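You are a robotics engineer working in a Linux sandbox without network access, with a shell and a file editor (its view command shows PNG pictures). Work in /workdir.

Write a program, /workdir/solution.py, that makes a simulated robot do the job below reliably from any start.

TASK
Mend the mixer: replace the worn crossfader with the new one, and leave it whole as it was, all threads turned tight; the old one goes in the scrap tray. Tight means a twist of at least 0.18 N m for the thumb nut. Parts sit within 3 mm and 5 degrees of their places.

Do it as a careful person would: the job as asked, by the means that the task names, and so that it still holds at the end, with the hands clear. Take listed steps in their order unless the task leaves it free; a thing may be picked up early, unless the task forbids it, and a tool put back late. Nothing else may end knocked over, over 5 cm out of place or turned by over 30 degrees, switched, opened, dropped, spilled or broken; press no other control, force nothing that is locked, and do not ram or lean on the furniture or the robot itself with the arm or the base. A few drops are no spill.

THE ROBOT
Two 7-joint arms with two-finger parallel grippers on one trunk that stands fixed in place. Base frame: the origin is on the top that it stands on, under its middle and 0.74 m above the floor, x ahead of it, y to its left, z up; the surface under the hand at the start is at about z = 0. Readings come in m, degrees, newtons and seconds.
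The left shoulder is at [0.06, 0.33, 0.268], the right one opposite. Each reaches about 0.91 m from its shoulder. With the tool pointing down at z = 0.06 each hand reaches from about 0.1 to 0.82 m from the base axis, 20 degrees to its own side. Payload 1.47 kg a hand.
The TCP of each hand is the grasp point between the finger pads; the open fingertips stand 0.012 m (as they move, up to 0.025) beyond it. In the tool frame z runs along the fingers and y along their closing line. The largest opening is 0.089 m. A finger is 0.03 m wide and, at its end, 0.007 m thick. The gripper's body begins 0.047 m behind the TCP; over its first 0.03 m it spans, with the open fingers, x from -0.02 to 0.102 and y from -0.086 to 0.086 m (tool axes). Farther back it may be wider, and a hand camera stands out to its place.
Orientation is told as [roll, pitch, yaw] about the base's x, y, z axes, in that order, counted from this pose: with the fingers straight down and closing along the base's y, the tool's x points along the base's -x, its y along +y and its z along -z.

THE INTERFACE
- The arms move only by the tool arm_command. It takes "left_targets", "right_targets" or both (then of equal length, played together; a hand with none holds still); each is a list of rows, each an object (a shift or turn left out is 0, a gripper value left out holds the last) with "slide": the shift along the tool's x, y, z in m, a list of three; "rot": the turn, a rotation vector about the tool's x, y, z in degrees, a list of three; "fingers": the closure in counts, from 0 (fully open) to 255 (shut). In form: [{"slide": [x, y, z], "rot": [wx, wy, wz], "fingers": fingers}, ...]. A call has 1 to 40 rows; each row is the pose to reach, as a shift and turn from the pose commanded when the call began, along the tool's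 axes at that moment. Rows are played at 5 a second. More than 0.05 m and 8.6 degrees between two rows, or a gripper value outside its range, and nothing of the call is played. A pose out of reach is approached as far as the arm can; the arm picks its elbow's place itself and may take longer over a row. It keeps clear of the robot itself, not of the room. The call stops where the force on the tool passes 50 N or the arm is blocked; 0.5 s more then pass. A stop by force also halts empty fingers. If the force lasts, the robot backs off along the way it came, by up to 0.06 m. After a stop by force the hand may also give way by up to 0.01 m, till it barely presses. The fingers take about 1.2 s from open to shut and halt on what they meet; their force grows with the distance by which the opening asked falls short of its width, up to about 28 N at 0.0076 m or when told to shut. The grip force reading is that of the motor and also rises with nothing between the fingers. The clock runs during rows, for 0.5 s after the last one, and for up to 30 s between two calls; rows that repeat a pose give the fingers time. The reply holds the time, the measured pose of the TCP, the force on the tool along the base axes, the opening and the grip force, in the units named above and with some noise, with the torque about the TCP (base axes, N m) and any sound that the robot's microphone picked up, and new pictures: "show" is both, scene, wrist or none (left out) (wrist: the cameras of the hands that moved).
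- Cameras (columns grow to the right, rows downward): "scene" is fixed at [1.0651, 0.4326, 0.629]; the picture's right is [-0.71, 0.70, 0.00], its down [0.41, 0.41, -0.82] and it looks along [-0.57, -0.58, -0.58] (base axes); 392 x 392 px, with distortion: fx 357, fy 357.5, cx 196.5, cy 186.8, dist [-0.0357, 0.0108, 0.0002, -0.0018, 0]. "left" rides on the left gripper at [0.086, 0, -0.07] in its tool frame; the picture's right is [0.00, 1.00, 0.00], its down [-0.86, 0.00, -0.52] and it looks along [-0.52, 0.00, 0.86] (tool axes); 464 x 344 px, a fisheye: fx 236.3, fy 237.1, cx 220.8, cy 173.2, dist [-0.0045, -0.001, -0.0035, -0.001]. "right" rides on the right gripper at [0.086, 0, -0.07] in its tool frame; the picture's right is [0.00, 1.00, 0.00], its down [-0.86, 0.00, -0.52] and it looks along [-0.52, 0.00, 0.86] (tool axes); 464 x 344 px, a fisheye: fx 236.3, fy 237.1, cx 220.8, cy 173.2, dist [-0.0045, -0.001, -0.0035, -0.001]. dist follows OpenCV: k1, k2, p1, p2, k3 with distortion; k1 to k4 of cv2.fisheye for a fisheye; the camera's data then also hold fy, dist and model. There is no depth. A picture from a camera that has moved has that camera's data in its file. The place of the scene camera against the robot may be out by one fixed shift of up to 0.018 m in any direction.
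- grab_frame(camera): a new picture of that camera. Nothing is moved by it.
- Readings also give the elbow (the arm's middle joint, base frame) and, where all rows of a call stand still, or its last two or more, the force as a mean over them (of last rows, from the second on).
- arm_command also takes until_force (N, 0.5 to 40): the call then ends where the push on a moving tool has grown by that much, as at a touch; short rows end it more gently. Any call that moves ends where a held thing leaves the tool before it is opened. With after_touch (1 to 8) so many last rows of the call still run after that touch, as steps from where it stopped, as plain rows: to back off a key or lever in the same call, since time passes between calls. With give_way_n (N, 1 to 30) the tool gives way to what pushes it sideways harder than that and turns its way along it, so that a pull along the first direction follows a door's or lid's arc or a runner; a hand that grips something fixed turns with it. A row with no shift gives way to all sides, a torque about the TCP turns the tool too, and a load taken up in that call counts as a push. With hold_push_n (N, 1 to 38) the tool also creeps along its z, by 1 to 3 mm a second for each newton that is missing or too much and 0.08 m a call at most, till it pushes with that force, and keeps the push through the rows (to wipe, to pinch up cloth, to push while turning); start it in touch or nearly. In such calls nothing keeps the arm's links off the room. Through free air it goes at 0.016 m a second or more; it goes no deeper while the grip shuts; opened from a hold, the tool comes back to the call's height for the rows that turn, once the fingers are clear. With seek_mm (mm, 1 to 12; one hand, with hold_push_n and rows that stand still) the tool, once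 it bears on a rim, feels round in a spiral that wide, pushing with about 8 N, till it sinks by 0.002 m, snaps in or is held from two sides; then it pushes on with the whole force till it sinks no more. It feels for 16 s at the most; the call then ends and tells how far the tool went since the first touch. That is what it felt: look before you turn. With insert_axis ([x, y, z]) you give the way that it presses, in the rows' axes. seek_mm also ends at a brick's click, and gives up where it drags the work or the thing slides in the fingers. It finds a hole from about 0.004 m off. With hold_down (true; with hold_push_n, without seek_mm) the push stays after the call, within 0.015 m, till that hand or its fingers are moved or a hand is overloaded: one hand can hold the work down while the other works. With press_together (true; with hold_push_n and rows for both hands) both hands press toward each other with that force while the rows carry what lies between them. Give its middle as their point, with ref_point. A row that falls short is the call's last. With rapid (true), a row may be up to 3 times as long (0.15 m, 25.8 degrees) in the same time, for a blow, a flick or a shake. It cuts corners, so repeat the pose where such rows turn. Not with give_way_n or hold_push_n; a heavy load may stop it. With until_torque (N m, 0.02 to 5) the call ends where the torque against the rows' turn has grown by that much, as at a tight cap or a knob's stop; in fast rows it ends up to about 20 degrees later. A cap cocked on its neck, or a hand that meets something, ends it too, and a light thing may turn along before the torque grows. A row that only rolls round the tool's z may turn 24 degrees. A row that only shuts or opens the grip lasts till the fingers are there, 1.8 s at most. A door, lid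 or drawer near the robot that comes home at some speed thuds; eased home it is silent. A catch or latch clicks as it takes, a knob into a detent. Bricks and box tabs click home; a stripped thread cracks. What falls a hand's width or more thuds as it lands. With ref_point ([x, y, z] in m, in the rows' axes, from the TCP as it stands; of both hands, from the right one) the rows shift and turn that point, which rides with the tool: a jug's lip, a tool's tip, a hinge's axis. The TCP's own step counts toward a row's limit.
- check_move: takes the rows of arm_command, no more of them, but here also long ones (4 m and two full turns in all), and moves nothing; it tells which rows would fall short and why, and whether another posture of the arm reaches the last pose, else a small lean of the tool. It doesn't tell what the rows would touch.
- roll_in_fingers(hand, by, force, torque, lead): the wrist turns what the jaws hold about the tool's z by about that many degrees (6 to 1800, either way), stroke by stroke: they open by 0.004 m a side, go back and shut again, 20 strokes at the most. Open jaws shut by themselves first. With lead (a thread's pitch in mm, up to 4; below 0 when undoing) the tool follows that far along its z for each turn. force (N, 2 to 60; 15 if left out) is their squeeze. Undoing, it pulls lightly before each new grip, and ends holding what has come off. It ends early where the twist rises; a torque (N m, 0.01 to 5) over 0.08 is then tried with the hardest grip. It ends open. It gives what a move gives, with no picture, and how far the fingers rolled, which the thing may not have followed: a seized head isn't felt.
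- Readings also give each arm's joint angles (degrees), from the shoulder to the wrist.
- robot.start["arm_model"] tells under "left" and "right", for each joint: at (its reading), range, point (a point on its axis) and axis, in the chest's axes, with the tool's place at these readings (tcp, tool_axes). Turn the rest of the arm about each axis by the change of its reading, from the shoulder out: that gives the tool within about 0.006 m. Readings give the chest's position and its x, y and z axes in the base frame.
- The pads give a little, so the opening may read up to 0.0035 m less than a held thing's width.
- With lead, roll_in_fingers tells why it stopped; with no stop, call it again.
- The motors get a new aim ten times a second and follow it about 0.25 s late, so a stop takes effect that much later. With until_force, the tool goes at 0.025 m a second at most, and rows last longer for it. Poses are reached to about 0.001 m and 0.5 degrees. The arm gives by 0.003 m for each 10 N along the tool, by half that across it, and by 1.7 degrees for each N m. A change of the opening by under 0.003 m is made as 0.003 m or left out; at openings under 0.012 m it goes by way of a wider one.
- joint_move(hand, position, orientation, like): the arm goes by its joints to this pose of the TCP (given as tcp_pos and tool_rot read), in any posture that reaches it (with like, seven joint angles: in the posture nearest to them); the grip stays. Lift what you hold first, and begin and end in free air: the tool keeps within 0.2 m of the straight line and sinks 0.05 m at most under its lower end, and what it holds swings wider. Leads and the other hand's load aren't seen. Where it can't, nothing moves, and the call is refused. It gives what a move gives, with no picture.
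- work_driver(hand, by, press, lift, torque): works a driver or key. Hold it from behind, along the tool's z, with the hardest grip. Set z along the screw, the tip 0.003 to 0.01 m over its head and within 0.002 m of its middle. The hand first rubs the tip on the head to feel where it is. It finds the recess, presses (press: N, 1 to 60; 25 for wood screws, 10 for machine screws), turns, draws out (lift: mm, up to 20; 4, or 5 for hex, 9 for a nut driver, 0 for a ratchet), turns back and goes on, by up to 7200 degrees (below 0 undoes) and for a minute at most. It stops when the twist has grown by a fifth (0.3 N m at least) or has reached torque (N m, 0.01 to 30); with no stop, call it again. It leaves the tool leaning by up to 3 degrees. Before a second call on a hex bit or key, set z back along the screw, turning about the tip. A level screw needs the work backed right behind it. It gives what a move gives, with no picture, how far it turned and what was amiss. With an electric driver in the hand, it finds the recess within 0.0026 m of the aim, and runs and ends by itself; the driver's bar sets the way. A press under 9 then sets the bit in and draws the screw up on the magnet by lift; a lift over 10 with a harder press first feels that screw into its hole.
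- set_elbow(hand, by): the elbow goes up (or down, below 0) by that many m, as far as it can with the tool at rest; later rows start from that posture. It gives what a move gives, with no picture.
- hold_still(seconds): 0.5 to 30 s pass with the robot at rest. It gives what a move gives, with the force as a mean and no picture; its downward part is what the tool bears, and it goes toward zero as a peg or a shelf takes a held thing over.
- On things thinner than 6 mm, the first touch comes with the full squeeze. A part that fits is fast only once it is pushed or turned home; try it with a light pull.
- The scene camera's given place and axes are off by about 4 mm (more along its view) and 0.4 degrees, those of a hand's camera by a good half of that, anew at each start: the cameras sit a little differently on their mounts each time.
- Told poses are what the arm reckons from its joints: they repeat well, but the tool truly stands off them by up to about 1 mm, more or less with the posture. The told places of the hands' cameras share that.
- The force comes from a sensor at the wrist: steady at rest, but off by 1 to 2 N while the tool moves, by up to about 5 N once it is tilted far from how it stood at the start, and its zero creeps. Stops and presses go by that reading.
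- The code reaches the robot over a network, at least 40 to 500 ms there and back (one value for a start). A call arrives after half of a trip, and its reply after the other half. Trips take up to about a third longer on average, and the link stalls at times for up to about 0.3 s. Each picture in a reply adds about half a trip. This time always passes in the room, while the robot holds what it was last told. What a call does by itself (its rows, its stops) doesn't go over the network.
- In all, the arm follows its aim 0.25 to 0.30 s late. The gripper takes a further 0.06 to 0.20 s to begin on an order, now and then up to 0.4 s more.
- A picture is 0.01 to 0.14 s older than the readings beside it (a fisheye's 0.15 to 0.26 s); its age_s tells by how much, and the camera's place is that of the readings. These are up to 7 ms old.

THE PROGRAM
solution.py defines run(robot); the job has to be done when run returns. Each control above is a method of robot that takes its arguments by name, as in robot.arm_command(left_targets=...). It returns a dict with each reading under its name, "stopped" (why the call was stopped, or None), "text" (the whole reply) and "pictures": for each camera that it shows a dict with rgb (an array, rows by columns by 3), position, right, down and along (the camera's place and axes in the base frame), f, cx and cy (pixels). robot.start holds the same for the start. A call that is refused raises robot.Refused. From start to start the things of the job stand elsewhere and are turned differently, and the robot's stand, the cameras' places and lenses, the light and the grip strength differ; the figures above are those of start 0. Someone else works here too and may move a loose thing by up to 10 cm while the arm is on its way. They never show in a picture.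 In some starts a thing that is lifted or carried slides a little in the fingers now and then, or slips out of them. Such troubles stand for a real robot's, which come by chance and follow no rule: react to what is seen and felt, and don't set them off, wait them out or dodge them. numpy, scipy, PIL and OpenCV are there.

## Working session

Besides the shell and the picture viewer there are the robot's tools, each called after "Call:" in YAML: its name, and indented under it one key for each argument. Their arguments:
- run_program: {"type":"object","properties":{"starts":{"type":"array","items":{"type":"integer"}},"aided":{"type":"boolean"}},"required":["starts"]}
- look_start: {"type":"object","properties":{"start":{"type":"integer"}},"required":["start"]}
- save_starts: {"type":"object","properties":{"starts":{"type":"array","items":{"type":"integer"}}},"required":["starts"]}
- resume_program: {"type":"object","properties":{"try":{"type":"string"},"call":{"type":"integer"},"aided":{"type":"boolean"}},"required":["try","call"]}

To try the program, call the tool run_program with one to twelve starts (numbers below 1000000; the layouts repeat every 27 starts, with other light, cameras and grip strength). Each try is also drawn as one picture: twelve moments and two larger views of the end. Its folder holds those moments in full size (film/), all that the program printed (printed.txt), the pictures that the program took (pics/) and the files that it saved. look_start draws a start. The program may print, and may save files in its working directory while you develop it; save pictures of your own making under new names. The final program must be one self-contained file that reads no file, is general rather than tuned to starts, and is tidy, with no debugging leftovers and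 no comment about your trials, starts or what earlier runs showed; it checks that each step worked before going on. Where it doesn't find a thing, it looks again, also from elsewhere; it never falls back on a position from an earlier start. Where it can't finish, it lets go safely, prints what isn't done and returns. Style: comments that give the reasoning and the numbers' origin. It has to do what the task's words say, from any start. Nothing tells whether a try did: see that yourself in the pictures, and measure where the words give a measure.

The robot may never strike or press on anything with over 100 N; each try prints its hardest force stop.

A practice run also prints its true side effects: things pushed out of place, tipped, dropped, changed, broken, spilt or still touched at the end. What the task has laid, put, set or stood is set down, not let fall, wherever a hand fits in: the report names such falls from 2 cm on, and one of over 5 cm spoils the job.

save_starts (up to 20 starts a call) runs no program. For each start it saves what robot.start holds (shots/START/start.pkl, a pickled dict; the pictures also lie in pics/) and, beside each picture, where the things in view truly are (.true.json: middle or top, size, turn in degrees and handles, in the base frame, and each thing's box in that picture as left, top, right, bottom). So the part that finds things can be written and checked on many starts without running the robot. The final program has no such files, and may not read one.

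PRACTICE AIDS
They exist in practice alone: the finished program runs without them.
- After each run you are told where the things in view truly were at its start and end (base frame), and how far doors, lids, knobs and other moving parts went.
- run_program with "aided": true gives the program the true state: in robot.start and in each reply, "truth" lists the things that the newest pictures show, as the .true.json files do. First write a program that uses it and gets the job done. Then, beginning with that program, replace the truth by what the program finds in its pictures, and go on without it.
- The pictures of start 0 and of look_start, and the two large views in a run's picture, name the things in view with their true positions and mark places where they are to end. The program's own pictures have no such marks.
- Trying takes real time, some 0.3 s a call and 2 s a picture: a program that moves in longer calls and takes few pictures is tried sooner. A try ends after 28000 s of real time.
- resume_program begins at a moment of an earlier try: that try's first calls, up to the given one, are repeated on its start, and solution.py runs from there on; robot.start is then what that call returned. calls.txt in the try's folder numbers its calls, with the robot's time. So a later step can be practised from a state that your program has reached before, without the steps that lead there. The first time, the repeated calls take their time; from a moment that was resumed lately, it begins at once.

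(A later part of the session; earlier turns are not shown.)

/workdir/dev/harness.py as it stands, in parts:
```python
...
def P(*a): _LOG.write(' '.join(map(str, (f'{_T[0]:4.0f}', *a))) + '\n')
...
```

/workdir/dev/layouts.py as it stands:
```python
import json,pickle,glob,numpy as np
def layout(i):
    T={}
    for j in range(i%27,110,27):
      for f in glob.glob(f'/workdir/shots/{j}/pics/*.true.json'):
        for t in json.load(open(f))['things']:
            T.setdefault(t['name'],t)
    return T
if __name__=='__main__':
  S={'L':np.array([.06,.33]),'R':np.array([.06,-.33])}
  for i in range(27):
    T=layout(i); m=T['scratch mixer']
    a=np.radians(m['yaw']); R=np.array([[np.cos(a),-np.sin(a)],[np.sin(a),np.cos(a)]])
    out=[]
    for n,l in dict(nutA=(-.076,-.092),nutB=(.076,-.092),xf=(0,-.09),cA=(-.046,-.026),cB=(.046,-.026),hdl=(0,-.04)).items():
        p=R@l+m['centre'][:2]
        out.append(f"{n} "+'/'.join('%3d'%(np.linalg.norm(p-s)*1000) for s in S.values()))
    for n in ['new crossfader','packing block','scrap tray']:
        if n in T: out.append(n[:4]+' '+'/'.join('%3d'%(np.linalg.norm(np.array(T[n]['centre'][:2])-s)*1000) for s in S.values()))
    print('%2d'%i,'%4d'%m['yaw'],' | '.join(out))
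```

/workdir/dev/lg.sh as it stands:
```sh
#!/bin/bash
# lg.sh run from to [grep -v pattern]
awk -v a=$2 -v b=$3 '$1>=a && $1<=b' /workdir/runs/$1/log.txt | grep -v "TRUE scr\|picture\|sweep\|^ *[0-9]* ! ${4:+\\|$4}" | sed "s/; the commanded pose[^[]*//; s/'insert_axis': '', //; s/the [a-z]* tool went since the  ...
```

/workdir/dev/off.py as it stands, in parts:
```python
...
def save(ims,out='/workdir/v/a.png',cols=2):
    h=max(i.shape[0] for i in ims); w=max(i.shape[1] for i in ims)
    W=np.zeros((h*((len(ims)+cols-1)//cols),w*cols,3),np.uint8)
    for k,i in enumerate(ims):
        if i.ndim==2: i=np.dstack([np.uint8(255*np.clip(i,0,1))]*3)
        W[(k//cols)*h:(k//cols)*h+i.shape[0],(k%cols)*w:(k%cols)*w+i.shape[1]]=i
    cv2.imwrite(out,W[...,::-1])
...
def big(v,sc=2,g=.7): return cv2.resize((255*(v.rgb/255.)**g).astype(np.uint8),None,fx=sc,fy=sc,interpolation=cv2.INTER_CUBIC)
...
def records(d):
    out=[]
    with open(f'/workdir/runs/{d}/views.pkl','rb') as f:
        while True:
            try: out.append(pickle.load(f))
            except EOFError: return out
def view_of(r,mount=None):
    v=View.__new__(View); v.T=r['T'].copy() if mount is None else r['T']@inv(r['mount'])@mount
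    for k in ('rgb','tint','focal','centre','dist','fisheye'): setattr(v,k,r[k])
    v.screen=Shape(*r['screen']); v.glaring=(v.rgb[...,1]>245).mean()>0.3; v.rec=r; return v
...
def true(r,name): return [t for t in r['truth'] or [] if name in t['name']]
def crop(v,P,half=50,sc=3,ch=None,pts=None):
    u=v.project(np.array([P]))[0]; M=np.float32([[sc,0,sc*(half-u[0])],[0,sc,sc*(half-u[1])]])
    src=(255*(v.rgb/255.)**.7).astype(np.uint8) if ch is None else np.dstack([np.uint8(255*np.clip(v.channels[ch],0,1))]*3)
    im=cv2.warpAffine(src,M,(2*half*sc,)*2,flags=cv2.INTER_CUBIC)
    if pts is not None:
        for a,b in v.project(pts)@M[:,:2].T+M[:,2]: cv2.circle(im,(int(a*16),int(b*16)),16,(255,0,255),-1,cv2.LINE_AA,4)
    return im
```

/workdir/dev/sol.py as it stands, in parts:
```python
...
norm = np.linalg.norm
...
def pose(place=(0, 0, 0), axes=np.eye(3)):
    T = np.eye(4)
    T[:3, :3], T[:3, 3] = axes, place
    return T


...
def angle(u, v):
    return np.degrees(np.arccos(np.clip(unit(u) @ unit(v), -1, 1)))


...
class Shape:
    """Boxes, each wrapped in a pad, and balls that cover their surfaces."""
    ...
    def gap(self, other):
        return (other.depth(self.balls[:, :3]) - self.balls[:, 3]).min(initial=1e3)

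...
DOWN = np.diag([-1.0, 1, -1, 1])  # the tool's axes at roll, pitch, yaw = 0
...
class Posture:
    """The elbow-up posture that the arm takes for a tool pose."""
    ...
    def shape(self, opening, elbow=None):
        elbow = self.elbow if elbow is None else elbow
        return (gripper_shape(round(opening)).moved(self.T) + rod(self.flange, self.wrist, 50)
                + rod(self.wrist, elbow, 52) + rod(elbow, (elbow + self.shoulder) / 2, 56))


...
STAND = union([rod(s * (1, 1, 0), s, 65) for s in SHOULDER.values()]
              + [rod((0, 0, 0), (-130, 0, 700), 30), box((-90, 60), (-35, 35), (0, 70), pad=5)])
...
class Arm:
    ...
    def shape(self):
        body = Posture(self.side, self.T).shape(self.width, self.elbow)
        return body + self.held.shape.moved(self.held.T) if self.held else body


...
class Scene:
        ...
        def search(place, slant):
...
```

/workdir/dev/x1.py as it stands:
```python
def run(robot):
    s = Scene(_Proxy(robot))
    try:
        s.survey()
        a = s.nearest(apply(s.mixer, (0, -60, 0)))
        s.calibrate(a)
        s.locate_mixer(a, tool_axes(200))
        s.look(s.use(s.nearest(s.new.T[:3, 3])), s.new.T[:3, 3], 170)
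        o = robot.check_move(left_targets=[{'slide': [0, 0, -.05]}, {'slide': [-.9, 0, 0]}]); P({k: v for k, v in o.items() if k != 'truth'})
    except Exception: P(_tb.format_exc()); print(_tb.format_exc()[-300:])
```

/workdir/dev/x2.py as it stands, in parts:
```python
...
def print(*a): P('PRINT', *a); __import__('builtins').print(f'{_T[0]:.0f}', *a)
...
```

```bash
cd /workdir && W=175 dev/lg.sh 016_start45 500 532 "view" | head -40; W=175 dev/lg.sh 016_start45 560 582 "view" | tail -18;  W=175 dev/lg.sh 016_start45 775 852 "view" | head -60
```

```text
 505 #210 r 27r (562.4 -24.5 115.1) (0 -0 -30) F(0.6 -0.4 0.7) Tz -0.02 w0.0 j7 -116 
 505 recognise new crossfader 0 starts 0.00 None
 505 TRUE new crossfader (522 -6 9) -113.0 90
 505 recognise new crossfader 12 starts 0.68 (525.2 -14.8 9.0) yaw -113.6 up (0.00 1.00 0.00)
 505 TRUE new crossfader (522 -6 9) -113.0 90
 505 > find new crossfader left (525.2 -14.8 22.2) yaw -23.6 up (-0.00 0.00 -1.00)
 516 #212 r 27r (339.8 -500.3 380.7) (-0 0 180) F(-0.1 -0.5 0.7) Tz -0.02 w0.0 j7 -23 
 521 #213 l 21r (489.8 0.8 114.3) (-0 0 156) F(0.4 -0.3 0.2) Tz -0.01 w32.0 j7 19 
 521 recognise new crossfader 1 starts 1.44 (526.5 -7.5 9.0) yaw -112.9 up (0.00 1.00 0.00)
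 521 TRUE new crossfader (522 -6 9) -113.0 90
 521 > grasp left grip(w76 (0.0 13.2 0.0) z(0.00 -1.00 -0.00)) new crossfader
 525 #215 l 4r (527.1 -7.4 58.1) (-0 0 157) F(0.1 0.0 0.5) Tz -0.02 w32.0 j7 19 
 526 #216 l 1r (526.8 -8.2 57.6) (-0 0 157) F(0.0 0.1 0.3) Tz -0.03 w88.9 j7 20 
 529 #217 l 7r (526.7 -7.7 24.2) (-0 0 157) F(0.1 -0.4 0.1) Tz -0.02 w88.9 j7 20 {'until_force': 6} 
 531 #218 l 1r (526.6 -7.7 24.4) (-0 0 157) F(0.3 0.1 1.0) Tz -0.02 w0.0 j7 20 
 531 PRINT Trying again: the fingers did not close on the new crossfader
 531 > recover
 532 #219 l 1r (527.0 -7.9 25.2) (-0 0 157) F(0.6 0.8 2.6) Tz -0.03 w13.5 j7 20 
 568 #235 r 1r (454.1 267.6 260.5) (35 20 -32) F(2.1 1.8 1.8) Tz 0.06 w17.9 j7 -107 
 568 grasped grip(w18 (4.5 0.0 25.4) z(-0.41 0.00 -0.91))
 569 #236 l 1r (467.8 287.7 246.0) (-0 -58 -135) F(-0.4 -0.4 0.3) Tz -0.06 w88.9 j7 31 
 571 #237 l 4r (509.7 330.3 282.6) (-0 -58 -135) F(0.3 -0.2 0.1) Tz -0.10 w88.9 j7 34 
 572 #238 r 1r (454.4 267.7 260.0) (34 20 -32) F(0.3 -0.1 0.3) Tz 0.00 w17.9 j7 -107 
 575 #239 l 13r (340.4 500.4 378.6) (0 0 180) F(0.1 0.1 0.4) Tz -0.01 w88.9 j7 -27 
 575 > offer right function
 578 #240 r 15r (661.3 162.2 114.3) (0 24 -100) F(0.3 -0.3 0.3) Tz 0.00 w17.9 j7 -55 
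 578 mixer (574.0 181.6 0.0) yaw 80.3 share 0.44 n 66 
 578 > locate_mixer right
 581 #242 r 6r (624.0 156.6 174.1) (-0 24 -100) F(0.6 -0.5 0.3) Tz 0.02 w17.9 j7 -55 
 581 mixer (574.6 180.9 0.0) yaw 80.1 share 0.67 n 121 
 581 PRINT Trying again: the seat of the new crossfader is out of reach
 581 > recover
 582 #244 r 4r (624.5 157.1 205.1) (-0 24 -100) F(0.3 -0.4 0.5) Tz 0.01 w17.9 j7 -53 
 582 > push_on new crossfader
 582 > park right
 582 > set_down right (680.0 -320.0 17.5) yaw -100.0
 776 #311 l 15r (648.9 89.2 103.0) (-0 0 -71) F(-0.9 -1.0 2.5) Tz 0.01 w25.5 j7 128 
 777 #312 l 2r (649.1 89.1 103.0) (-0 0 -74) F(0.5 -0.4 2.7) Tz 0.12 w25.5 j7 125 
 778 #313 l 2r (649.1 89.1 103.0) (-0 0 -78) F(2.7 -2.0 2.5) Tz 0.17 w25.5 j7 121 
 779 #314 l 2r (649.2 89.4 102.9) (0 0 -82) F(2.0 -2.2 2.5) Tz 0.18 w25.5 j7 118 
 780 #315 l 2r (649.1 90.0 102.8) (0 0 -86) F(1.3 -0.6 2.6) Tz 0.15 w25.5 j7 114 
 781 #316 l 2r (649.4 90.3 102.8) (-0 0 -90) F(2.0 0.7 1.6) Tz 0.11 w25.2 j7 110 
 782 #317 l 2r (649.4 89.9 102.8) (0 0 -94) F(5.4 -0.3 0.4) Tz 0.04 w25.2 j7 106 
 783 #318 l 31r (649.8 89.8 103.0) (0 0 -98) F(1.6 0.6 1.1) Tz -0.23 w24.7 j7 102 {'until_torque': 0.1} row 3: the torque grew by the amount asked
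 785 #319 l 31r (649.7 88.8 102.7) (-0 0 -106) F(0.3 -0.4 1.1) Tz -0.21 w24.7 j7 96 {'until_torque': 0.1} row 4: the torque grew by the amount asked
 791 #320 l 30r (648.5 87.1 100.9) (0 0 19) F(-0.9 -2.7 0.8) Tz 0.12 w25.5 j7 -121 {'until_torque': 0.1} 
 796 #321 l 15r (648.9 88.6 101.7) (-0 0 -70) F(-2.8 -0.3 1.3) Tz -0.03 w25.5 j7 127 
 797 #322 l 2r (649.0 88.7 101.4) (-0 0 -74) F(-2.0 -1.7 0.7) Tz 0.10 w25.2 j7 124 
 798 #323 l 2r (649.0 89.1 101.2) (-0 0 -78) F(-1.5 -1.9 0.7) Tz 0.10 w24.7 j7 121 
 800 #324 l 2r (649.0 89.4 101.1) (-0 0 -82) F(-3.1 -0.6 0.7) Tz 0.20 w24.7 j7 118 
 801 #325 l 2r (649.1 89.1 101.1) (-0 -0 -86) F(0.0 -2.3 0.7) Tz 0.33 w24.7 j7 114 
 802 #326 l 1r (649.0 89.0 102.1) (0 0 -86) F(0.1 -0.4 0.6) Tz -0.02 w38.7 j7 114 
 803 #327 l 3r (649.7 89.0 132.4) (0 0 -86) F(-0.2 -0.2 0.5) Tz -0.03 w38.7 j7 114 
 803 > screw_on thumb nut
 803 > start_nut thumb nut
 803 > fetch thumb nut function
 803 > find thumb nut left (460.7 19.1 28.2) yaw -49.5 up (0.00 0.00 -1.00)
 808 #328 l 18r (414.6 45.0 84.3) (-0 0 150) F(0.1 -0.2 0.5) Tz -0.02 w38.7 j7 12 
 808 recognise thumb nut 1 starts 0.79 (460.7 17.7 7.5) yaw -110.0
 808 TRUE thumb nut (649 87 82) 23.0 0
 808 TRUE thumb nut (460 18 8) -64.0 0
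 808 > grasp left grip(w25 (0.0 0.0 20.7) z(0.00 0.00 -1.00)) thumb nut
 809 #330 l 5r (461.6 17.5 62.8) (-0 0 130) F(-0.2 -0.4 0.5) Tz -0.02 w38.7 j7 -5 
 811 #331 l 7r (461.3 17.8 28.3) (-0 0 130) F(0.2 -0.1 0.5) Tz -0.02 w38.7 j7 -4 {'until_force': 6} 
 813 #332 l 1r (461.3 17.8 28.4) (-0 0 130) F(0.1 -0.4 0.6) Tz -0.03 w24.7 j7 -4 
 813 grasped grip(w25 (0.1 0.3 20.9) z(0.00 0.00 -1.00))
 814 #333 l 3r (461.0 17.9 53.9) (-0 0 130) F(0.2 -0.3 0.4) Tz -0.02 w24.7 j7 -5 
 814 > offer left function
 821 #334 l 29r (676.4 239.5 125.4) (0 -0 -50) F(0.0 -0.1 0.4) Tz -0.01 w24.7 j7 132 
 821 mixer (571.2 181.1 0.0) yaw 79.1 share 0.76 n 118 
 822 #336 l 1r (675.5 239.9 116.6) (0 -0 -50) F(0.1 -0.6 0.3) Tz -0.02 w24.7 j7 132 
 822 #337 l 1r (675.6 238.2 116.6) (0 -0 -51) F(0.2 -0.4 0.5) Tz -0.03 w24.7 j7 131 
 824 #338 l 6r (676.5 237.6 107.7) (0 -0 -51) F(0.5 -0.5 0.5) Tz -0.02 w24.7 j7 131 {'until_force': 3.5} row 4: TOUCH
 828 #339 l 13r (675.8 237.1 110.2) (0 -0 39) F(2.3 -1.4 2.7) Tz -0.03 w24.7 j7 -119 {'until_torque': 0.1} 
 837 #340 l 15r (671.2 233.4 104.6) (-1 0 -51) F(-12.7 -4.9 4.3) Tz -0.03 w19.5 j7 131 
 837 PRINT Trying again: the nut is no longer between the fingers
 837 > recover
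 839 #341 l 1r (671.1 233.3 104.6) (-1 0 -51) F(0.1 -0.5 0.5) Tz -0.03 w33.3 j7 131 
 840 #342 l 3r (676.1 238.6 136.1) (-0 0 -50) F(0.5 -0.3 0.8) Tz -0.03 w33.3 j7 131 
 840 > screw_on thumb nut
 840 > grasp_nut thumb nut
 840 > locate_mixer left (676.7 237.4 106.6) yaw 129.1 up (0.00 0.00 -1.00)
 842 #343 l 6r (630.4 161.5 190.3) (0 -0 -60) F(0.4 -0.1 0.6) Tz -0.03 w33.3 j7 132 
 842 mixer (572.3 179.9 0.0) yaw 79.1 share 0.84 n 188 
 842 > grasp left grip(w25 (0.0 0.0 20.7) z(0.00 0.00 -1.00)) thumb nut (677.1 237.1 86.7) yaw -50.9
 844 #345 l 6r (676.9 237.4 140.9) (0 0 -51) F(-0.3 0.0 0.7) Tz 0.00 w33.3 j7 131 
 845 #346 l 1r (676.7 237.5 140.8) (0 0 -51) F(0.1 -0.2 0.6) Tz -0.01 w39.3 j7 131 
 846 #347 l 1r (676.7 237.5 140.8) (0 0 -51) F(0.1 -0.1 0.6) Tz -0.02 w39.3 j7 131 
 847 #348 l 1r (677.6 237.0 140.8) (0 0 -51) F(-0.1 -0.4 0.6) Tz 0.00 w39.3 j7 131 
 849 #349 l 7r (677.3 236.1 106.9) (0 0 -51) F(0.1 -0.5 0.6) Tz -0.01 w39.3 j7 130 {'until_force': 6} 
 851 #350 l 1r (672.1 229.3 108.3) (-1 0 -51) F(-14.3 -6.3 7.4) Tz 0.04 w15.6 j7 131 
 851 PRINT Trying again: the fingers did not close on the thumb nut
 851 > recover
 852 #351 l 1r (671.9 229.4 108.3) (-1 0 -51) F(0.1 -0.3 0.6) Tz -0.03 w29.9 j7 131 
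```

```bash
cd /workdir && grep -n "view [0-9]" runs/016_start45/log.txt | awk '$2>500 && $2<545 || $2>805 && $2<860' | cut -c1-60; W=175 dev/lg.sh 016_start45 715 776 "view" | head -50; cat > v/t10.py <<'E'
import sys; sys.path.insert(0,'/workdir/dev')
from off import *
ims=[]
for a in sys.argv[1:]:
    d,ks=a.split(':'); R=records(d)
    for k in ks.split(','): ims.append(big(view_of(R[int(k)]),1))
save(ims,cols=3)
E
```

```text
335: 505       view 24 right
347: 521       view 25 left
367: 537       view 26 left
552: 808       view 36 left
565: 821       view 37 left
583: 842       view 38 left
605: 856       view 39 left
 719 #299 l 15r (648.8 89.0 106.3) (-0 0 -70) F(1.2 -0.6 0.6) Tz 0.00 w25.5 j7 128 
 722 #300 l 13r (647.6 86.6 105.9) (0 0 19) F(0.3 -3.9 0.5) Tz 0.01 w25.5 j7 -121 {'until_torque': 0.1} 
 727 #301 l 15r (648.7 89.1 105.8) (-0 0 -70) F(0.6 -0.8 0.9) Tz 0.00 w25.5 j7 129 
 731 #302 l 13r (647.3 86.6 105.3) (-0 0 19) F(0.1 -4.2 0.7) Tz 0.00 w25.5 j7 -121 {'until_torque': 0.1} 
 736 #303 l 15r (648.5 89.3 105.2) (0 0 -71) F(0.7 -0.3 0.8) Tz 0.00 w25.5 j7 128 
 740 #304 l 13r (647.4 86.5 104.7) (-0 0 19) F(-1.0 -2.5 0.6) Tz -0.04 w25.5 j7 -121 {'until_torque': 0.1} 
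 745 #305 l 15r (648.7 89.6 104.1) (-0 0 -70) F(-1.3 0.2 0.5) Tz 0.00 w25.5 j7 128 
 750 #306 l 13r (647.1 86.3 103.5) (0 0 19) F(0.0 -3.2 0.5) Tz 0.00 w25.5 j7 -121 {'until_torque': 0.1} 
 754 #307 l 15r (648.8 89.1 103.6) (-0 0 -70) F(1.3 -0.3 0.5) Tz 0.01 w25.5 j7 128 
 758 #308 l 13r (647.8 86.8 102.9) (0 0 19) F(0.4 -2.5 0.5) Tz 0.00 w25.5 j7 -120 {'until_torque': 0.1} 
 763 #309 l 15r (648.8 89.4 103.4) (-0 0 -70) F(-0.1 -0.3 0.7) Tz 0.00 w25.5 j7 129 
 771 #310 l 34r (647.3 86.6 103.0) (-0 0 19) F(-1.1 -3.6 0.4) Tz 0.06 w25.5 j7 -121 {'until_torque': 0.1} 
 776 #311 l 15r (648.9 89.2 103.0) (-0 0 -71) F(-0.9 -1.0 2.5) Tz 0.01 w25.5 j7 128 
```

```bash
cd /workdir && python3 v/t10.py 016_start45:24,25,26,37,38,39; W=175 dev/lg.sh 016_start31 690 745 "view" | grep "recog\|TRUE\|until_force\|PRINT\|grasp\| w[0-9.]* j7" | tail -32 | cut -c1-150
```

```text
 706 TRUE new crossfader (558 -146 9) 18.0 90
 706 recognise new crossfader 12 starts 0.98 (556.0 -142.3 9.0) yaw 17.6 up (0.00 1.00 0.00)
 706 TRUE new crossfader (558 -146 9) 18.0 90
 706 > grasp right grip(w76 (0.0 13.2 0.0) z(0.00 -1.00 -0.00)) new crossfader
 710 #280 r 4r (556.3 -142.7 57.6) (0 -0 -72) F(0.4 0.8 -0.4) Tz 0.00 w88.7 j7 -76 
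 712 #281 r 7r (556.2 -143.2 30.8) (0 -0 -72) F(0.0 0.9 1.0) Tz 0.00 w88.7 j7 -75 {'until_force': 6} row 7: TOUCH
 712 PRINT Trying again: the fingers met something at the new crossfader
 714 #282 r 1r (555.9 -142.6 30.8) (0 -0 -72) F(0.9 0.8 2.1) Tz 0.02 w88.7 j7 -75 
 715 #283 r 3r (555.8 -142.6 59.7) (0 -0 -72) F(0.2 1.1 -0.4) Tz 0.01 w88.7 j7 -76 
 717 #284 r 4r (566.8 -178.7 112.1) (-0 0 -72) F(-0.1 0.8 0.2) Tz -0.01 w88.7 j7 -83 
 717 recognise new crossfader 1 starts 0.00 None
 717 TRUE new crossfader (479 -174 9) 18.0 90
 717 recognise new crossfader 7 starts 0.51 (496.6 -164.2 9.0) yaw -162.6 up (-0.00 1.00 0.00)
 717 TRUE new crossfader (479 -174 9) 18.0 90
 720 #286 r 7r (544.4 -106.6 244.6) (-0 0 -73) F(0.4 0.9 -0.2) Tz 0.00 w88.7 j7 -78 
 724 #288 r 8r (477.7 -174.4 100.4) (-0 0 -72) F(0.0 1.0 -0.3) Tz -0.01 w88.7 j7 -84 
 724 recognise new crossfader 1 starts 0.00 None
 724 TRUE new crossfader (479 -174 9) 18.0 90
 724 recognise new crossfader 13 starts 0.74 (475.9 -166.3 17.5) yaw 18.5
 724 TRUE new crossfader (479 -174 9) 18.0 90
 730 #290 r 21r (339.2 -500.5 378.8) (-0 0 180) F(0.2 0.8 -0.2) Tz 0.00 w88.7 j7 -34 
 736 #291 l 24r (451.9 -173.5 126.4) (0 -8 -162) F(0.1 -0.1 0.3) Tz 0.01 w31.9 j7 77 
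 737 #292 l set_elbow (451.9 -173.6 126.5) (0 -8 -162) F(0.2 0.2 0.5) Tz 0.02 w31.9 j7 72 {'by': (0.012300049965970004)} 
 737 recognise new crossfader 1 starts 0.56 (476.6 -166.9 17.5) yaw 17.9
 737 TRUE new crossfader (479 -174 9) 18.0 90
 737 recognise new crossfader 13 starts 0.56 (476.6 -166.9 17.5) yaw 17.9
 737 TRUE new crossfader (479 -174 9) 18.0 90
 737 > grasp left grip(w18 (1.9 -0.0 21.5) z(-0.14 0.00 -0.99)) new crossfader
 740 #294 l 4r (482.3 -165.5 73.0) (0 -8 -162) F(0.0 0.1 0.4) Tz 0.01 w31.9 j7 69 
 743 #295 l 7r (476.9 -167.0 39.0) (0 -8 -162) F(0.1 0.0 0.3) Tz 0.01 w31.9 j7 69 {'until_force': 6} 
 744 #296 l 1r (476.8 -167.0 39.2) (0 -8 -162) F(0.1 -0.3 0.0) Tz 0.01 w22.9 j7 69 
 744 PRINT Trying again: the fingers did not close on the new crossfader
```

View /workdir/v/a.png

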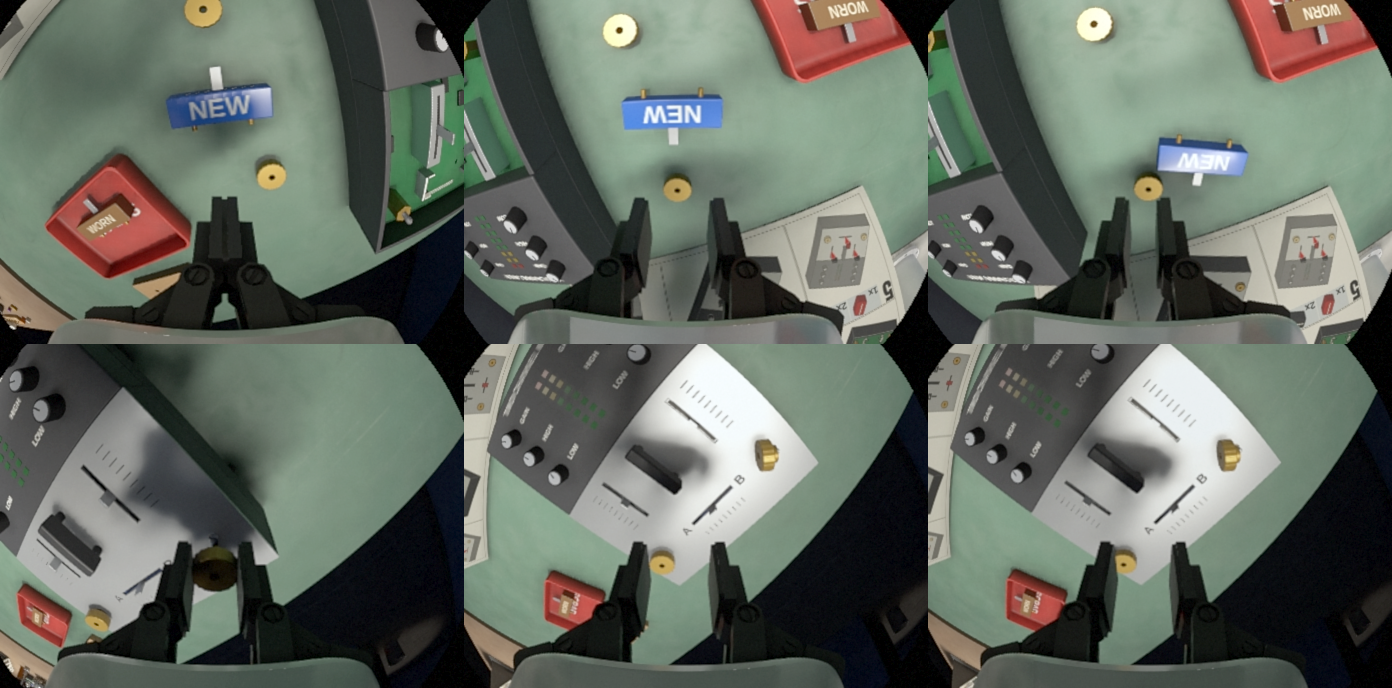

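```bash
cd /workdir && cat > v/nuts.py <<'E'
import sys,re
for d in sys.argv[1:]:
    on=False; out=[]
    for l in open(f'/workdir/runs/{d}/log.txt'):
        if '> screw_on' in l or '> push_on' in l or 'END' in l:
            if out: print(d,' '.join(out[:2]),f'..{len(out)}..',' '.join(out[-int(__import__("os").environ.get("N",11)):-2]))
            on='screw_on' in l; out=[]; go=False
        m=re.search(r'#\d+ [lr] (\d+)r \(\S+ \S+ (\S+)\) \(\S+ \S+ (\S+)\) F\(\S+ \S+ (\S+)\) Tz (\S+) w(\S+)',l)
        if on and m:
            if "'until_force': 3.5" in l: go=True
            if go: out.append(f"[{m[1]}r z{m[2]} y{m[3]} T{m[5]} w{m[6]}{' SEEK' if 'seek' in l else ''}{' !' if 'torque grew' in l else ''}]")
E
python3 v/nuts.py 016_start{29,31,32,37,50,51,54}
```

```text
016_start29 [6r z106.8 y-60 T0.02 w25.1] [13r z106.0 y30 T0.02 w25.1] ..24.. [13r z102.2 y30 T-0.03 w24.8] [15r z102.0 y-59 T-0.01 w24.8] [34r z101.5 y31 T0.02 w24.8] [15r z102.7 y-59 T-0.04 w24.8] [34r z102.6 y-72 T-0.04 w24.8 !] [33r z100.5 y31 T0.07 w25.1] [15r z100.2 y-60 T-0.06 w25.1] [2r z100.2 y-63 T0.14 w24.8] [2r z100.2 y-67 T0.23 w24.8]
016_start29 [6r z106.7 y-50 T-0.03 w24.8] [13r z106.1 y40 T0.01 w24.8] ..30.. [32r z101.9 y-66 T-0.23 w24.8 !] [32r z101.8 y-67 T-0.28 w24.8 !] [32r z101.7 y-68 T-0.22 w24.8 !] [32r z101.4 y-69 T-0.21 w24.8 !] [32r z101.3 y-70 T-0.21 w24.8 !] [32r z101.2 y-71 T-0.24 w24.8 !] [32r z100.9 y-112 T-0.11 w25.1 !] [27r z100.8 y135 T-0.14 w24.8 !] [13r z101.0 y41 T0.36 w24.8]
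016_start31 [6r z114.1 y-162 T0.01 w24.8] [5r z112.0 y-161 T0.02 w24.8 SEEK] ..76.. [2r z107.0 y-176 T0.17 w25.7] [2r z107.0 y180 T0.12 w25.1] [9r z106.8 y169 T0.01 w24.8 !] [8r z106.8 y119 T0.11 w25.1] [13r z106.1 y-161 T-0.01 w24.8] [11r z106.1 y-161 T-0.06 w24.8 !] [11r z106.8 y119 T0.14 w25.1] [13r z106.4 y-161 T-0.09 w24.8] [2r z106.3 y-164 T0.32 w25.1]
016_start31 [6r z107.2 y-61 T0.01 w25.7] [13r z106.4 y29 T0.02 w25.7] ..24.. [13r z103.0 y29 T-0.03 w25.7] [15r z103.2 y-61 T0.03 w25.7] [34r z102.4 y29 T0.05 w25.7] [15r z102.0 y-61 T-0.02 w25.7] [34r z102.0 y-66 T0.01 w25.1 !] [33r z100.5 y29 T0.06 w25.1] [15r z101.9 y-61 T-0.04 w25.1] [2r z101.8 y-65 T0.07 w25.1] [2r z101.8 y-68 T0.25 w24.8]
016_start32 [6r z106.2 y-61 T-0.01 w24.8] [13r z105.1 y30 T-0.03 w24.8] ..48.. [33r z100.0 y-76 T-0.27 w24.8 !] [32r z99.8 y30 T0.26 w25.2] [15r z100.0 y-60 T0.04 w25.6] [2r z100.0 y-64 T0.21 w25.6] [2r z100.0 y-68 T0.17 w25.2] [2r z100.0 y-72 T0.11 w25.2] [2r z100.1 y-76 T0.13 w24.8] [2r z100.1 y-80 T0.27 w24.8] [2r z100.1 y-84 T0.36 w25.2]
016_start32 [6r z107.8 y-50 T-0.02 w25.6] [13r z107.3 y40 T0.01 w25.6] ..24.. [13r z103.5 y40 T0.01 w25.6] [15r z103.2 y-50 T0.01 w25.6] [34r z102.1 y42 T-0.15 w25.2 !] [15r z102.8 y-50 T-0.06 w25.6] [34r z102.8 y-50 T-0.13 w25.2 !] [34r z101.1 y40 T0.06 w24.8] [15r z101.8 y-50 T0.08 w24.8] [2r z101.6 y-53 T0.27 w24.8] [2r z101.4 y-57 T0.40 w25.2]
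016_start37 [6r z107.1 y-36 T-0.01 w24.8] [13r z107.1 y-73 T0.02 w24.8 !] ..26.. [13r z103.0 y53 T0.02 w24.8] [15r z102.5 y-36 T0.02 w24.8] [34r z101.8 y53 T0.06 w24.8] [15r z102.1 y-37 T0.05 w24.8] [34r z102.1 y-40 T-0.10 w24.8 !] [34r z101.5 y-127 T-0.18 w24.8 !] [23r z100.8 y54 T0.13 w24.8] [15r z101.7 y-36 T0.03 w24.8] [2r z101.6 y-39 T0.34 w24.8]
016_start37 [6r z111.2 y-107 T0.04 w24.8] [15r z111.0 y-125 T0.02 w24.8 !] ..62.. [6r z106.6 y144 T0.13 w25.2] [17r z105.6 y-106 T-0.01 w25.2] [2r z105.5 y-110 T0.24 w25.6] [2r z105.6 y-114 T0.18 w25.6] [2r z105.6 y-118 T0.16 w25.6] [2r z105.7 y-122 T0.17 w25.2] [2r z105.5 y-126 T0.06 w25.2] [2r z105.5 y-130 T0.23 w24.8] [2r z105.6 y-134 T0.33 w24.8]
016_start50 [6r z109.1 y-59 T-0.01 w25.6] [5r z106.3 y-59 T-0.01 w25.6 SEEK] ..32.. [17r z100.6 y32 T0.25 w25.3] [15r z100.3 y-58 T0.04 w25.3] [2r z100.2 y-62 T0.25 w25.6] [2r z100.2 y-66 T0.19 w25.6] [2r z100.1 y-70 T0.12 w25.3] [2r z99.9 y-74 T0.10 w25.3] [2r z99.9 y-78 T0.18 w24.9] [2r z99.9 y-82 T0.29 w24.9] [2r z99.9 y-86 T0.33 w25.3]
016_start50 [6r z108.2 y-48 T-0.02 w25.3] [13r z107.9 y41 T0.02 w24.9] ..21.. [15r z104.7 y-48 T0.01 w24.9] [13r z104.1 y41 T0.01 w24.9] [15r z103.9 y-48 T0.02 w24.9] [13r z103.4 y41 T0.03 w24.9] [15r z103.5 y-49 T0.01 w24.9] [34r z102.8 y42 T-0.01 w24.9 !] [15r z103.4 y-48 T0.03 w24.9] [34r z103.4 y-58 T-0.19 w24.9 !] [33r z103.2 y43 T0.33 w25.3]
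016_start51 [6r z107.1 y-74 T-0.01 w24.8] [13r z106.6 y16 T-0.02 w24.8] ..26.. [34r z102.8 y16 T0.10 w24.8] [15r z101.7 y-74 T0.07 w24.8] [2r z101.7 y-78 T0.10 w24.8] [34r z101.6 y-85 T-0.20 w24.8 !] [33r z101.0 y-108 T-0.12 w25.1 !] [30r z100.9 y17 T0.15 w24.8] [15r z102.3 y-74 T-0.03 w24.8] [2r z102.3 y-77 T0.22 w25.1] [2r z102.0 y-81 T0.24 w25.1]
016_start51 [6r z111.5 y-133 T0.04 w24.8] [17r z111.5 y-135 T0.04 w24.8 !] ..40.. [19r z107.9 y-133 T0.08 w25.1] [17r z107.2 y96 T-0.02 w25.1] [19r z108.5 y-134 T0.05 w25.1] [17r z108.0 y96 T0.01 w24.8] [19r z107.6 y-134 T0.07 w25.7] [17r z107.2 y123 T-0.15 w24.8 !] [5r z107.2 y98 T0.18 w25.7] [19r z106.7 y-133 T0.01 w25.1] [2r z106.6 y-136 T0.33 w25.7]
016_start54 [6r z107.9 y-66 T0.00 w25.0] [13r z107.9 y-66 T0.00 w25.0 !] ..23.. [15r z104.1 y-66 T0.02 w25.0] [13r z103.3 y24 T-0.03 w25.0] [15r z105.2 y-66 T0.01 w25.0] [13r z104.5 y24 T0.01 w25.0] [15r z103.1 y-66 T0.02 w25.0] [34r z102.4 y24 T-0.02 w25.0] [15r z102.7 y-66 T0.01 w25.0] [34r z102.6 y-127 T-0.13 w25.0 !] [27r z101.7 y25 T0.31 w25.3]
016_start54 [6r z108.6 y-56 T0.00 w25.0] [13r z109.7 y-74 T-0.02 w25.0 !] ..26.. [15r z103.5 y-56 T0.02 w25.0] [34r z102.7 y34 T0.01 w25.0] [15r z103.4 y-56 T0.01 w25.0] [34r z103.3 y-91 T-0.14 w25.0 !] [30r z102.9 y35 T0.05 w25.3 !] [15r z103.4 y-56 T0.00 w25.3] [34r z103.3 y-56 T-0.13 w25.3 !] [34r z103.1 y-85 T-0.12 w25.3 !] [30r z101.3 y35 T0.38 w25.3]
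```

```bash
cd /workdir && W=175 dev/lg.sh 016_start52 135 190 "view" | head -42; W=175 dev/lg.sh 016_start52 478 497 "view" | head -20; grep "sweep brown" runs/016_start52/log.txt | head -2
```

```text
 139 #60 r 17r (339.9 -500.0 380.3) (0 0 180) F(-0.7 0.3 -0.1) Tz 0.00 w0.0 j7 -13 
 140 #61 r set_elbow (340.1 -499.4 380.1) (0 0 -180) F(-0.5 0.2 -0.3) Tz 0.00 w0.0 j7 -21 {'by': (0.015983306062732367)} 
 149 #62 l 35r (140.4 -35.8 273.4) (65 7 -156) F(0.9 -0.2 1.1) Tz -0.11 w0.0 j7 137 
 151 #63 l 8r (131.8 -35.2 237.0) (61 5 -156) F(0.4 -0.1 0.4) Tz -0.06 w0.0 j7 173 
 152 #64 l set_elbow (131.8 -35.4 237.3) (61 5 -156) F(0.4 0.0 0.4) Tz -0.05 w0.0 j7 173 {'by': (0.07637561360155679)} 
 153 #65 l 35r (131.8 -35.3 237.3) (61 5 -156) F(0.4 0.0 0.3) Tz -0.06 w0.0 j7 173 {'until_force': 4} 
 153 PRINT Trying again: the mixer is not under the helping hand
 153 > recover
 154 #66 l 4r (132.0 -35.8 261.7) (61 5 -156) F(0.9 -0.3 0.3) Tz -0.09 w0.0 j7 174 
 159 #67 l 18r (339.8 499.5 379.1) (0 -0 180) F(-0.2 -0.1 -0.1) Tz 0.00 w0.0 j7 42 
 161 #68 l set_elbow (340.9 499.5 379.0) (0 -0 180) F(0.3 0.1 0.0) Tz 0.00 w0.0 j7 -23 {'by': (0.22591103239861116)} 
 161 > put_aside channel fader cap
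 161 > pull_off channel fader cap
 161 > locate_mixer right (211.7 -56.8 106.1) yaw 82.6 up (0.00 0.00 -1.00)
 166 #69 r 17r (175.8 -109.9 190.0) (0 0 -97) F(-0.7 0.2 -0.3) Tz 0.00 w0.0 j7 -41 
 167 #70 r set_elbow (175.9 -109.8 190.2) (0 0 -97) F(-0.7 0.3 -0.4) Tz 0.00 w0.0 j7 -31 {'by': (0.02200260581117533)} 
 167 mixer (231.5 -105.6 0.0) yaw -97.4 share 0.82 n 192 
 167 > hold_down left (108.6 -33.8 96.3) yaw 28.6 up (0.00 0.77 -0.64)
 174 #72 r 17r (340.4 -500.4 379.7) (0 0 180) F(-0.8 0.0 -0.6) Tz 0.01 w0.0 j7 -14 
 175 #73 r set_elbow (340.7 -499.2 380.1) (0 0 -180) F(-1.0 0.3 -0.4) Tz 0.00 w0.0 j7 -22 {'by': (0.015472455862149332)} 
 185 #74 l 35r (136.7 -46.4 268.3) (66 6 -156) F(1.0 -0.7 0.7) Tz -0.12 w0.0 j7 161 
 185 #75 l 8r (137.0 -45.0 265.9) (66 6 -156) F(0.6 -0.5 0.9) Tz -0.07 w0.0 j7 161 
 186 #76 l set_elbow (136.9 -45.1 266.0) (66 6 -156) F(0.7 -0.6 1.0) Tz -0.08 w0.0 j7 161 {'by': (0.06885121899232899)} 
 188 #77 l 40r (135.1 -44.4 256.2) (65 5 -156) F(0.8 -0.5 0.8) Tz -0.09 w0.0 j7 174 {'until_force': 4} 
 188 REFUSED arm_command row 1 steps farther than a row can; nothing moved
 188 PRINT Trying again: row 1 steps farther than a row can; nothing moved
 188 > recover
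 190 #79 l 4r (134.9 -44.5 281.2) (65 5 -156) F(0.7 -0.6 1.1) Tz -0.07 w0.0 j7 174 
 481 #189 r 15r (150.0 -17.9 107.6) (0 0 123) F(-3.4 -1.2 0.9) Tz 0.02 w24.8 j7 120 
 484 #190 r 13r (148.8 -17.8 107.8) (0 0 33) F(-6.4 2.0 0.5) Tz 0.02 w24.8 j7 -135 
 485 #191 r 2r (151.2 -18.0 111.6) (-0 -0 33) F(-1.0 0.1 -0.4) Tz 0.00 w24.8 j7 -135 
 486 #192 r 4r (151.1 -17.5 122.0) (-0 -0 33) F(-0.8 0.4 -0.4) Tz 0.00 w24.8 j7 -135 {'until_force': 6} 
 487 #193 r 2r (151.1 -17.2 140.6) (-0 -0 33) F(-0.9 0.2 -0.4) Tz 0.00 w24.8 j7 -135 
 487 > park right
 487 > set_down right (40.0 180.0 7.5) yaw 17.6
 490 #194 r 14r (60.2 145.4 140.5) (0 -0 20) F(-0.9 0.3 -0.1) Tz 0.00 w24.8 j7 -110 
 491 #195 r 5r (60.6 145.1 140.5) (0 -0 20) F(-0.7 0.3 -0.1) Tz 0.00 w24.8 j7 -110 
 492 #196 r 32r (60.5 145.2 140.5) (0 -0 20) F(-0.8 0.3 -0.3) Tz 0.00 w24.8 j7 -110 {'until_force': 3.5} 
 492 PRINT Trying again: the thumb nut does not come to rest where it should
 492 > recover
 493 #197 r 4r (60.5 145.2 140.5) (0 -0 20) F(-0.9 0.3 -0.4) Tz 0.00 w24.8 j7 -110 
 493 > put_aside thumb nut
 493 > park right
 493 > set_down right (40.0 180.0 7.5) yaw 20.1
 494 #198 r 7r (60.5 145.2 140.5) (0 -0 20) F(-0.8 0.4 -0.2) Tz 0.00 w24.8 j7 -110 
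 495 #199 r 5r (60.5 145.2 140.5) (0 -0 20) F(-0.8 0.4 -0.2) Tz 0.00 w24.8 j7 -110 
 496 #200 r 32r (60.5 145.2 140.5) (0 -0 20) F(-0.8 0.3 -0.2) Tz 0.00 w24.8 j7 -110 {'until_force': 3.5} 
 496 PRINT Trying again: the thumb nut does not come to rest where it should
  14       sweep brown 2.44 (102 96 0) 90;
```

View /workdir/runs/016_start52/film.png

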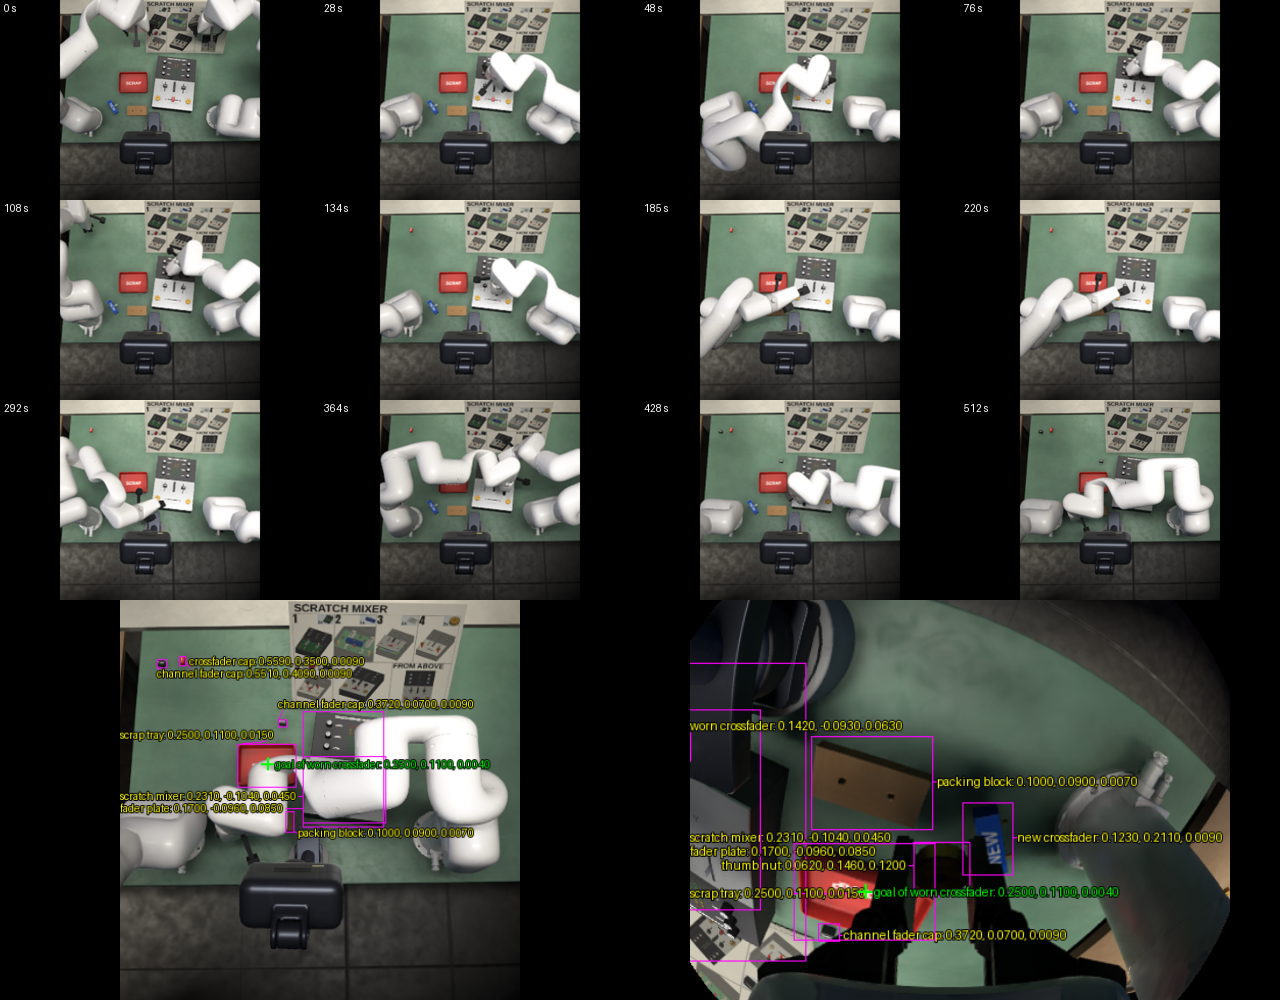

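```bash
cd /workdir && grep -rh "check_move" runs/*/calls.txt | head -5 | cut -c1-400; grep -rl "fall short\|falls short" runs/*/*.txt | head; grep -rh "fall short\|falls short\|fell short" runs/*/*.txt | cut -c1-420 | sort | uniq | shuf -n 8 --random-source=solution.py; sed -n 62,66p runs/016_start52/calls.txt | cut -c1-300; python3 -c "
import pickle;s=pickle.load(open('shots/0/start.pkl','rb'));print([j['range'] for j in s['arm_model']['left']['joints']] if 'joints' in s['arm_model']['left'] else s['arm_model']['left'])"
```

```text
62 149.2 s arm_command
63 151.2 s arm_command
64 152.1 s set_elbow
65 152.9 s arm_command
66 154.3 s arm_command
{'at': [38.01, -20.53, -15.3, 121.51, -5.44, 78.45, -155.27], 'range': [[-175.0, 175.0], [-116.0, 118.0], [-175.0, 175.0], [-3.0, 181.0], [-175.0, 175.0], [-95.0, 178.0], [-175.0, 175.0]], 'point': [[0.06, 0.33, 0.0], [0.06, 0.33, 0.0], [-0.021, 0.3933, 0.2744], [0.0249, 0.375, 0.2922], [0.3468, 0.2348, 0.2989], [0.3468, 0.2348, 0.2989], [0.4158, 0.203, 0.2019]], 'axis': [[0.0, 0.0, -1.0], [0.6159, 0.7879, 0.0], [0.2763, -0.216, -0.9365], [0.3993, 0.9121, -0.0926], [-0.8897, 0.4099, 0.201], [0.4185, 0.9082, 0.0002], [0.0006, -0.0006, 1.0]], 'slides': [False, False, False, False, False, False, False], 'tcp': [0.4157, 0.2031, 0.0521], 'tool_axes': [[-1.0, 0.0003, 0.0006], [0.0003, 1.0, 0.0006], [-0.0006, 0.0006, -1.0]]}
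```

```bash
cd /workdir && grep -rl "check_move" runs dev 2>/dev/null | head; grep -rh -i "reach" runs/00[1-9]*/printed.txt runs/00[1-9]*/log.txt 2>/dev/null | cut -c1-500 | head -8; python3 - <<'E'
import sys; sys.path.insert(0,'/workdir/dev')
from off import *
for side,p,r in [('left',(131.8,-35.2,237.0),(61,5,-156)),('left',(136.7,-46.4,268.3),(66,6,-156)),('right',(60.2,145.4,140.5),(0,0,20))]:
    T=pose(p,Rotation.from_euler('xyz',r,degrees=True).as_matrix())@DOWN; P=Posture(side,T); print(P.stretch,P.spin,P.bend,P.flange,P.wrist,P.elbow,P.shape(0).gap(STAND),[P.shape(0).gap(Shape(STAND.frames[i],STAND.halves[i],[STAND.pads[i]])) for i in range(4)])
E
```

```text
runs/011_start3/solution.py
runs/011_start25/solution.py
runs/011_start19/solution.py
runs/011_start11/solution.py
runs/011_start1/solution.py
runs/011_start17/solution.py
runs/011_start23/solution.py
runs/011_start9/solution.py
dev/x1.py
220.76974309397534 -167.0402966943173 13.779086739796702 [ 34.39782711 157.90920257 356.292299  ] [ 94.07296938 158.94308128 403.34342533] [ 29.45211978 483.35987319 521.32363946] 27.849999999999994 [np.float64(27.849999999999994), np.float64(209.7740550952892), np.float64(71.99330697494071), np.float64(132.37296775476315)]
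231.2362436995055 -163.8932315345956 15.472989740894604 [ 35.32816041 155.46634913 368.21359881] [ 91.30960416 158.17305916 419.54343103] [ 30.84206748 490.01857833 517.33744115] 27.849999999999994 [np.float64(27.849999999999994), np.float64(199.87905827222306), np.float64(74.09708254549099), np.float64(158.12588397866128)]
416.89404361946123 110.02410423901257 49.29055366933622 [ 60.2 145.4 387.5] [ 60.16802693  69.40000673 387.5       ] [  60.03749735 -240.86880928  552.04386886] 27.850000000000023 [np.float64(54.26031003880878), np.float64(27.850000000000023), np.float64(54.35272991456989), np.float64(103.75923482004323)]
```

```bash
cd /workdir && grep -n -B8 -A6 "check_move" dev/x1.py | cut -c1-220; ls runs/011_start25; grep -il "row" runs/011*/*.txt | head
```

```text
1-def run(robot):
2-    s = Scene(_Proxy(robot))
3-    try:
4-        s.survey()
5-        a = s.nearest(apply(s.mixer, (0, -60, 0)))
6-        s.calibrate(a)
7-        s.locate_mixer(a, tool_axes(200))
8-        s.look(s.use(s.nearest(s.new.T[:3, 3])), s.new.T[:3, 3], 170)
9:        o = robot.check_move(left_targets=[{'slide': [0, 0, -.05]}, {'slide': [-.9, 0, 0]}]); P({k: v for k, v in o.items() if k != 'truth'})
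10-    except Exception: P(_tb.format_exc()); print(_tb.format_exc()[-300:])
calls.txt
film
film.png
log.txt
pics
printed.txt
solution.py
views.pkl
```

```bash
cd /workdir && tail -n 2 runs/011_start25/log.txt runs/011_start1/log.txt | cut -c1-1200
```

```text
==> runs/011_start25/log.txt <==
<run_path>.Trouble: the right hand cannot draw back


==> runs/011_start1/log.txt <==
<run_path>.Trouble: the right hand cannot draw back
```

```bash
cd /workdir && python3 - <<'E'
import sys; sys.path.insert(0,'/workdir/dev')
from off import *
R=records('016_start45'); ims=[]
for k in (38,39,40):
    r=R[k]; v=view_of(r); t=[t for t in true(r,'thumb') if t['centre'][1]>.2][0]; print(t); P=np.multiply(t['centre'],1000)
    print(norm(P-v.T[:3,3])/236, angle(P-v.T[:3,3],-Z)); ims.append(crop(v,P,30,8))
save(ims,cols=3)
E
```

```text
{'name': 'thumb nut', 'centre': [0.67, 0.23, 0.087], 'size': [0.026, 0.026, 0.015], 'yaw': -51.0, 'tilt': 90, 'foot_top_z': [0.069, 0.105]}
0.824158138370822 24.999893770523336
{'name': 'thumb nut', 'centre': [0.67, 0.229, 0.087], 'size': [0.026, 0.026, 0.015], 'yaw': -51.0, 'tilt': 90, 'foot_top_z': [0.069, 0.105]}
0.8220010061581704 24.53139912916555
{'name': 'thumb nut', 'centre': [0.671, 0.229, 0.087], 'size': [0.026, 0.026, 0.015], 'yaw': -51.0, 'tilt': 90, 'foot_top_z': [0.069, 0.105]}
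0.8271726236035654 25.078335434118824
```

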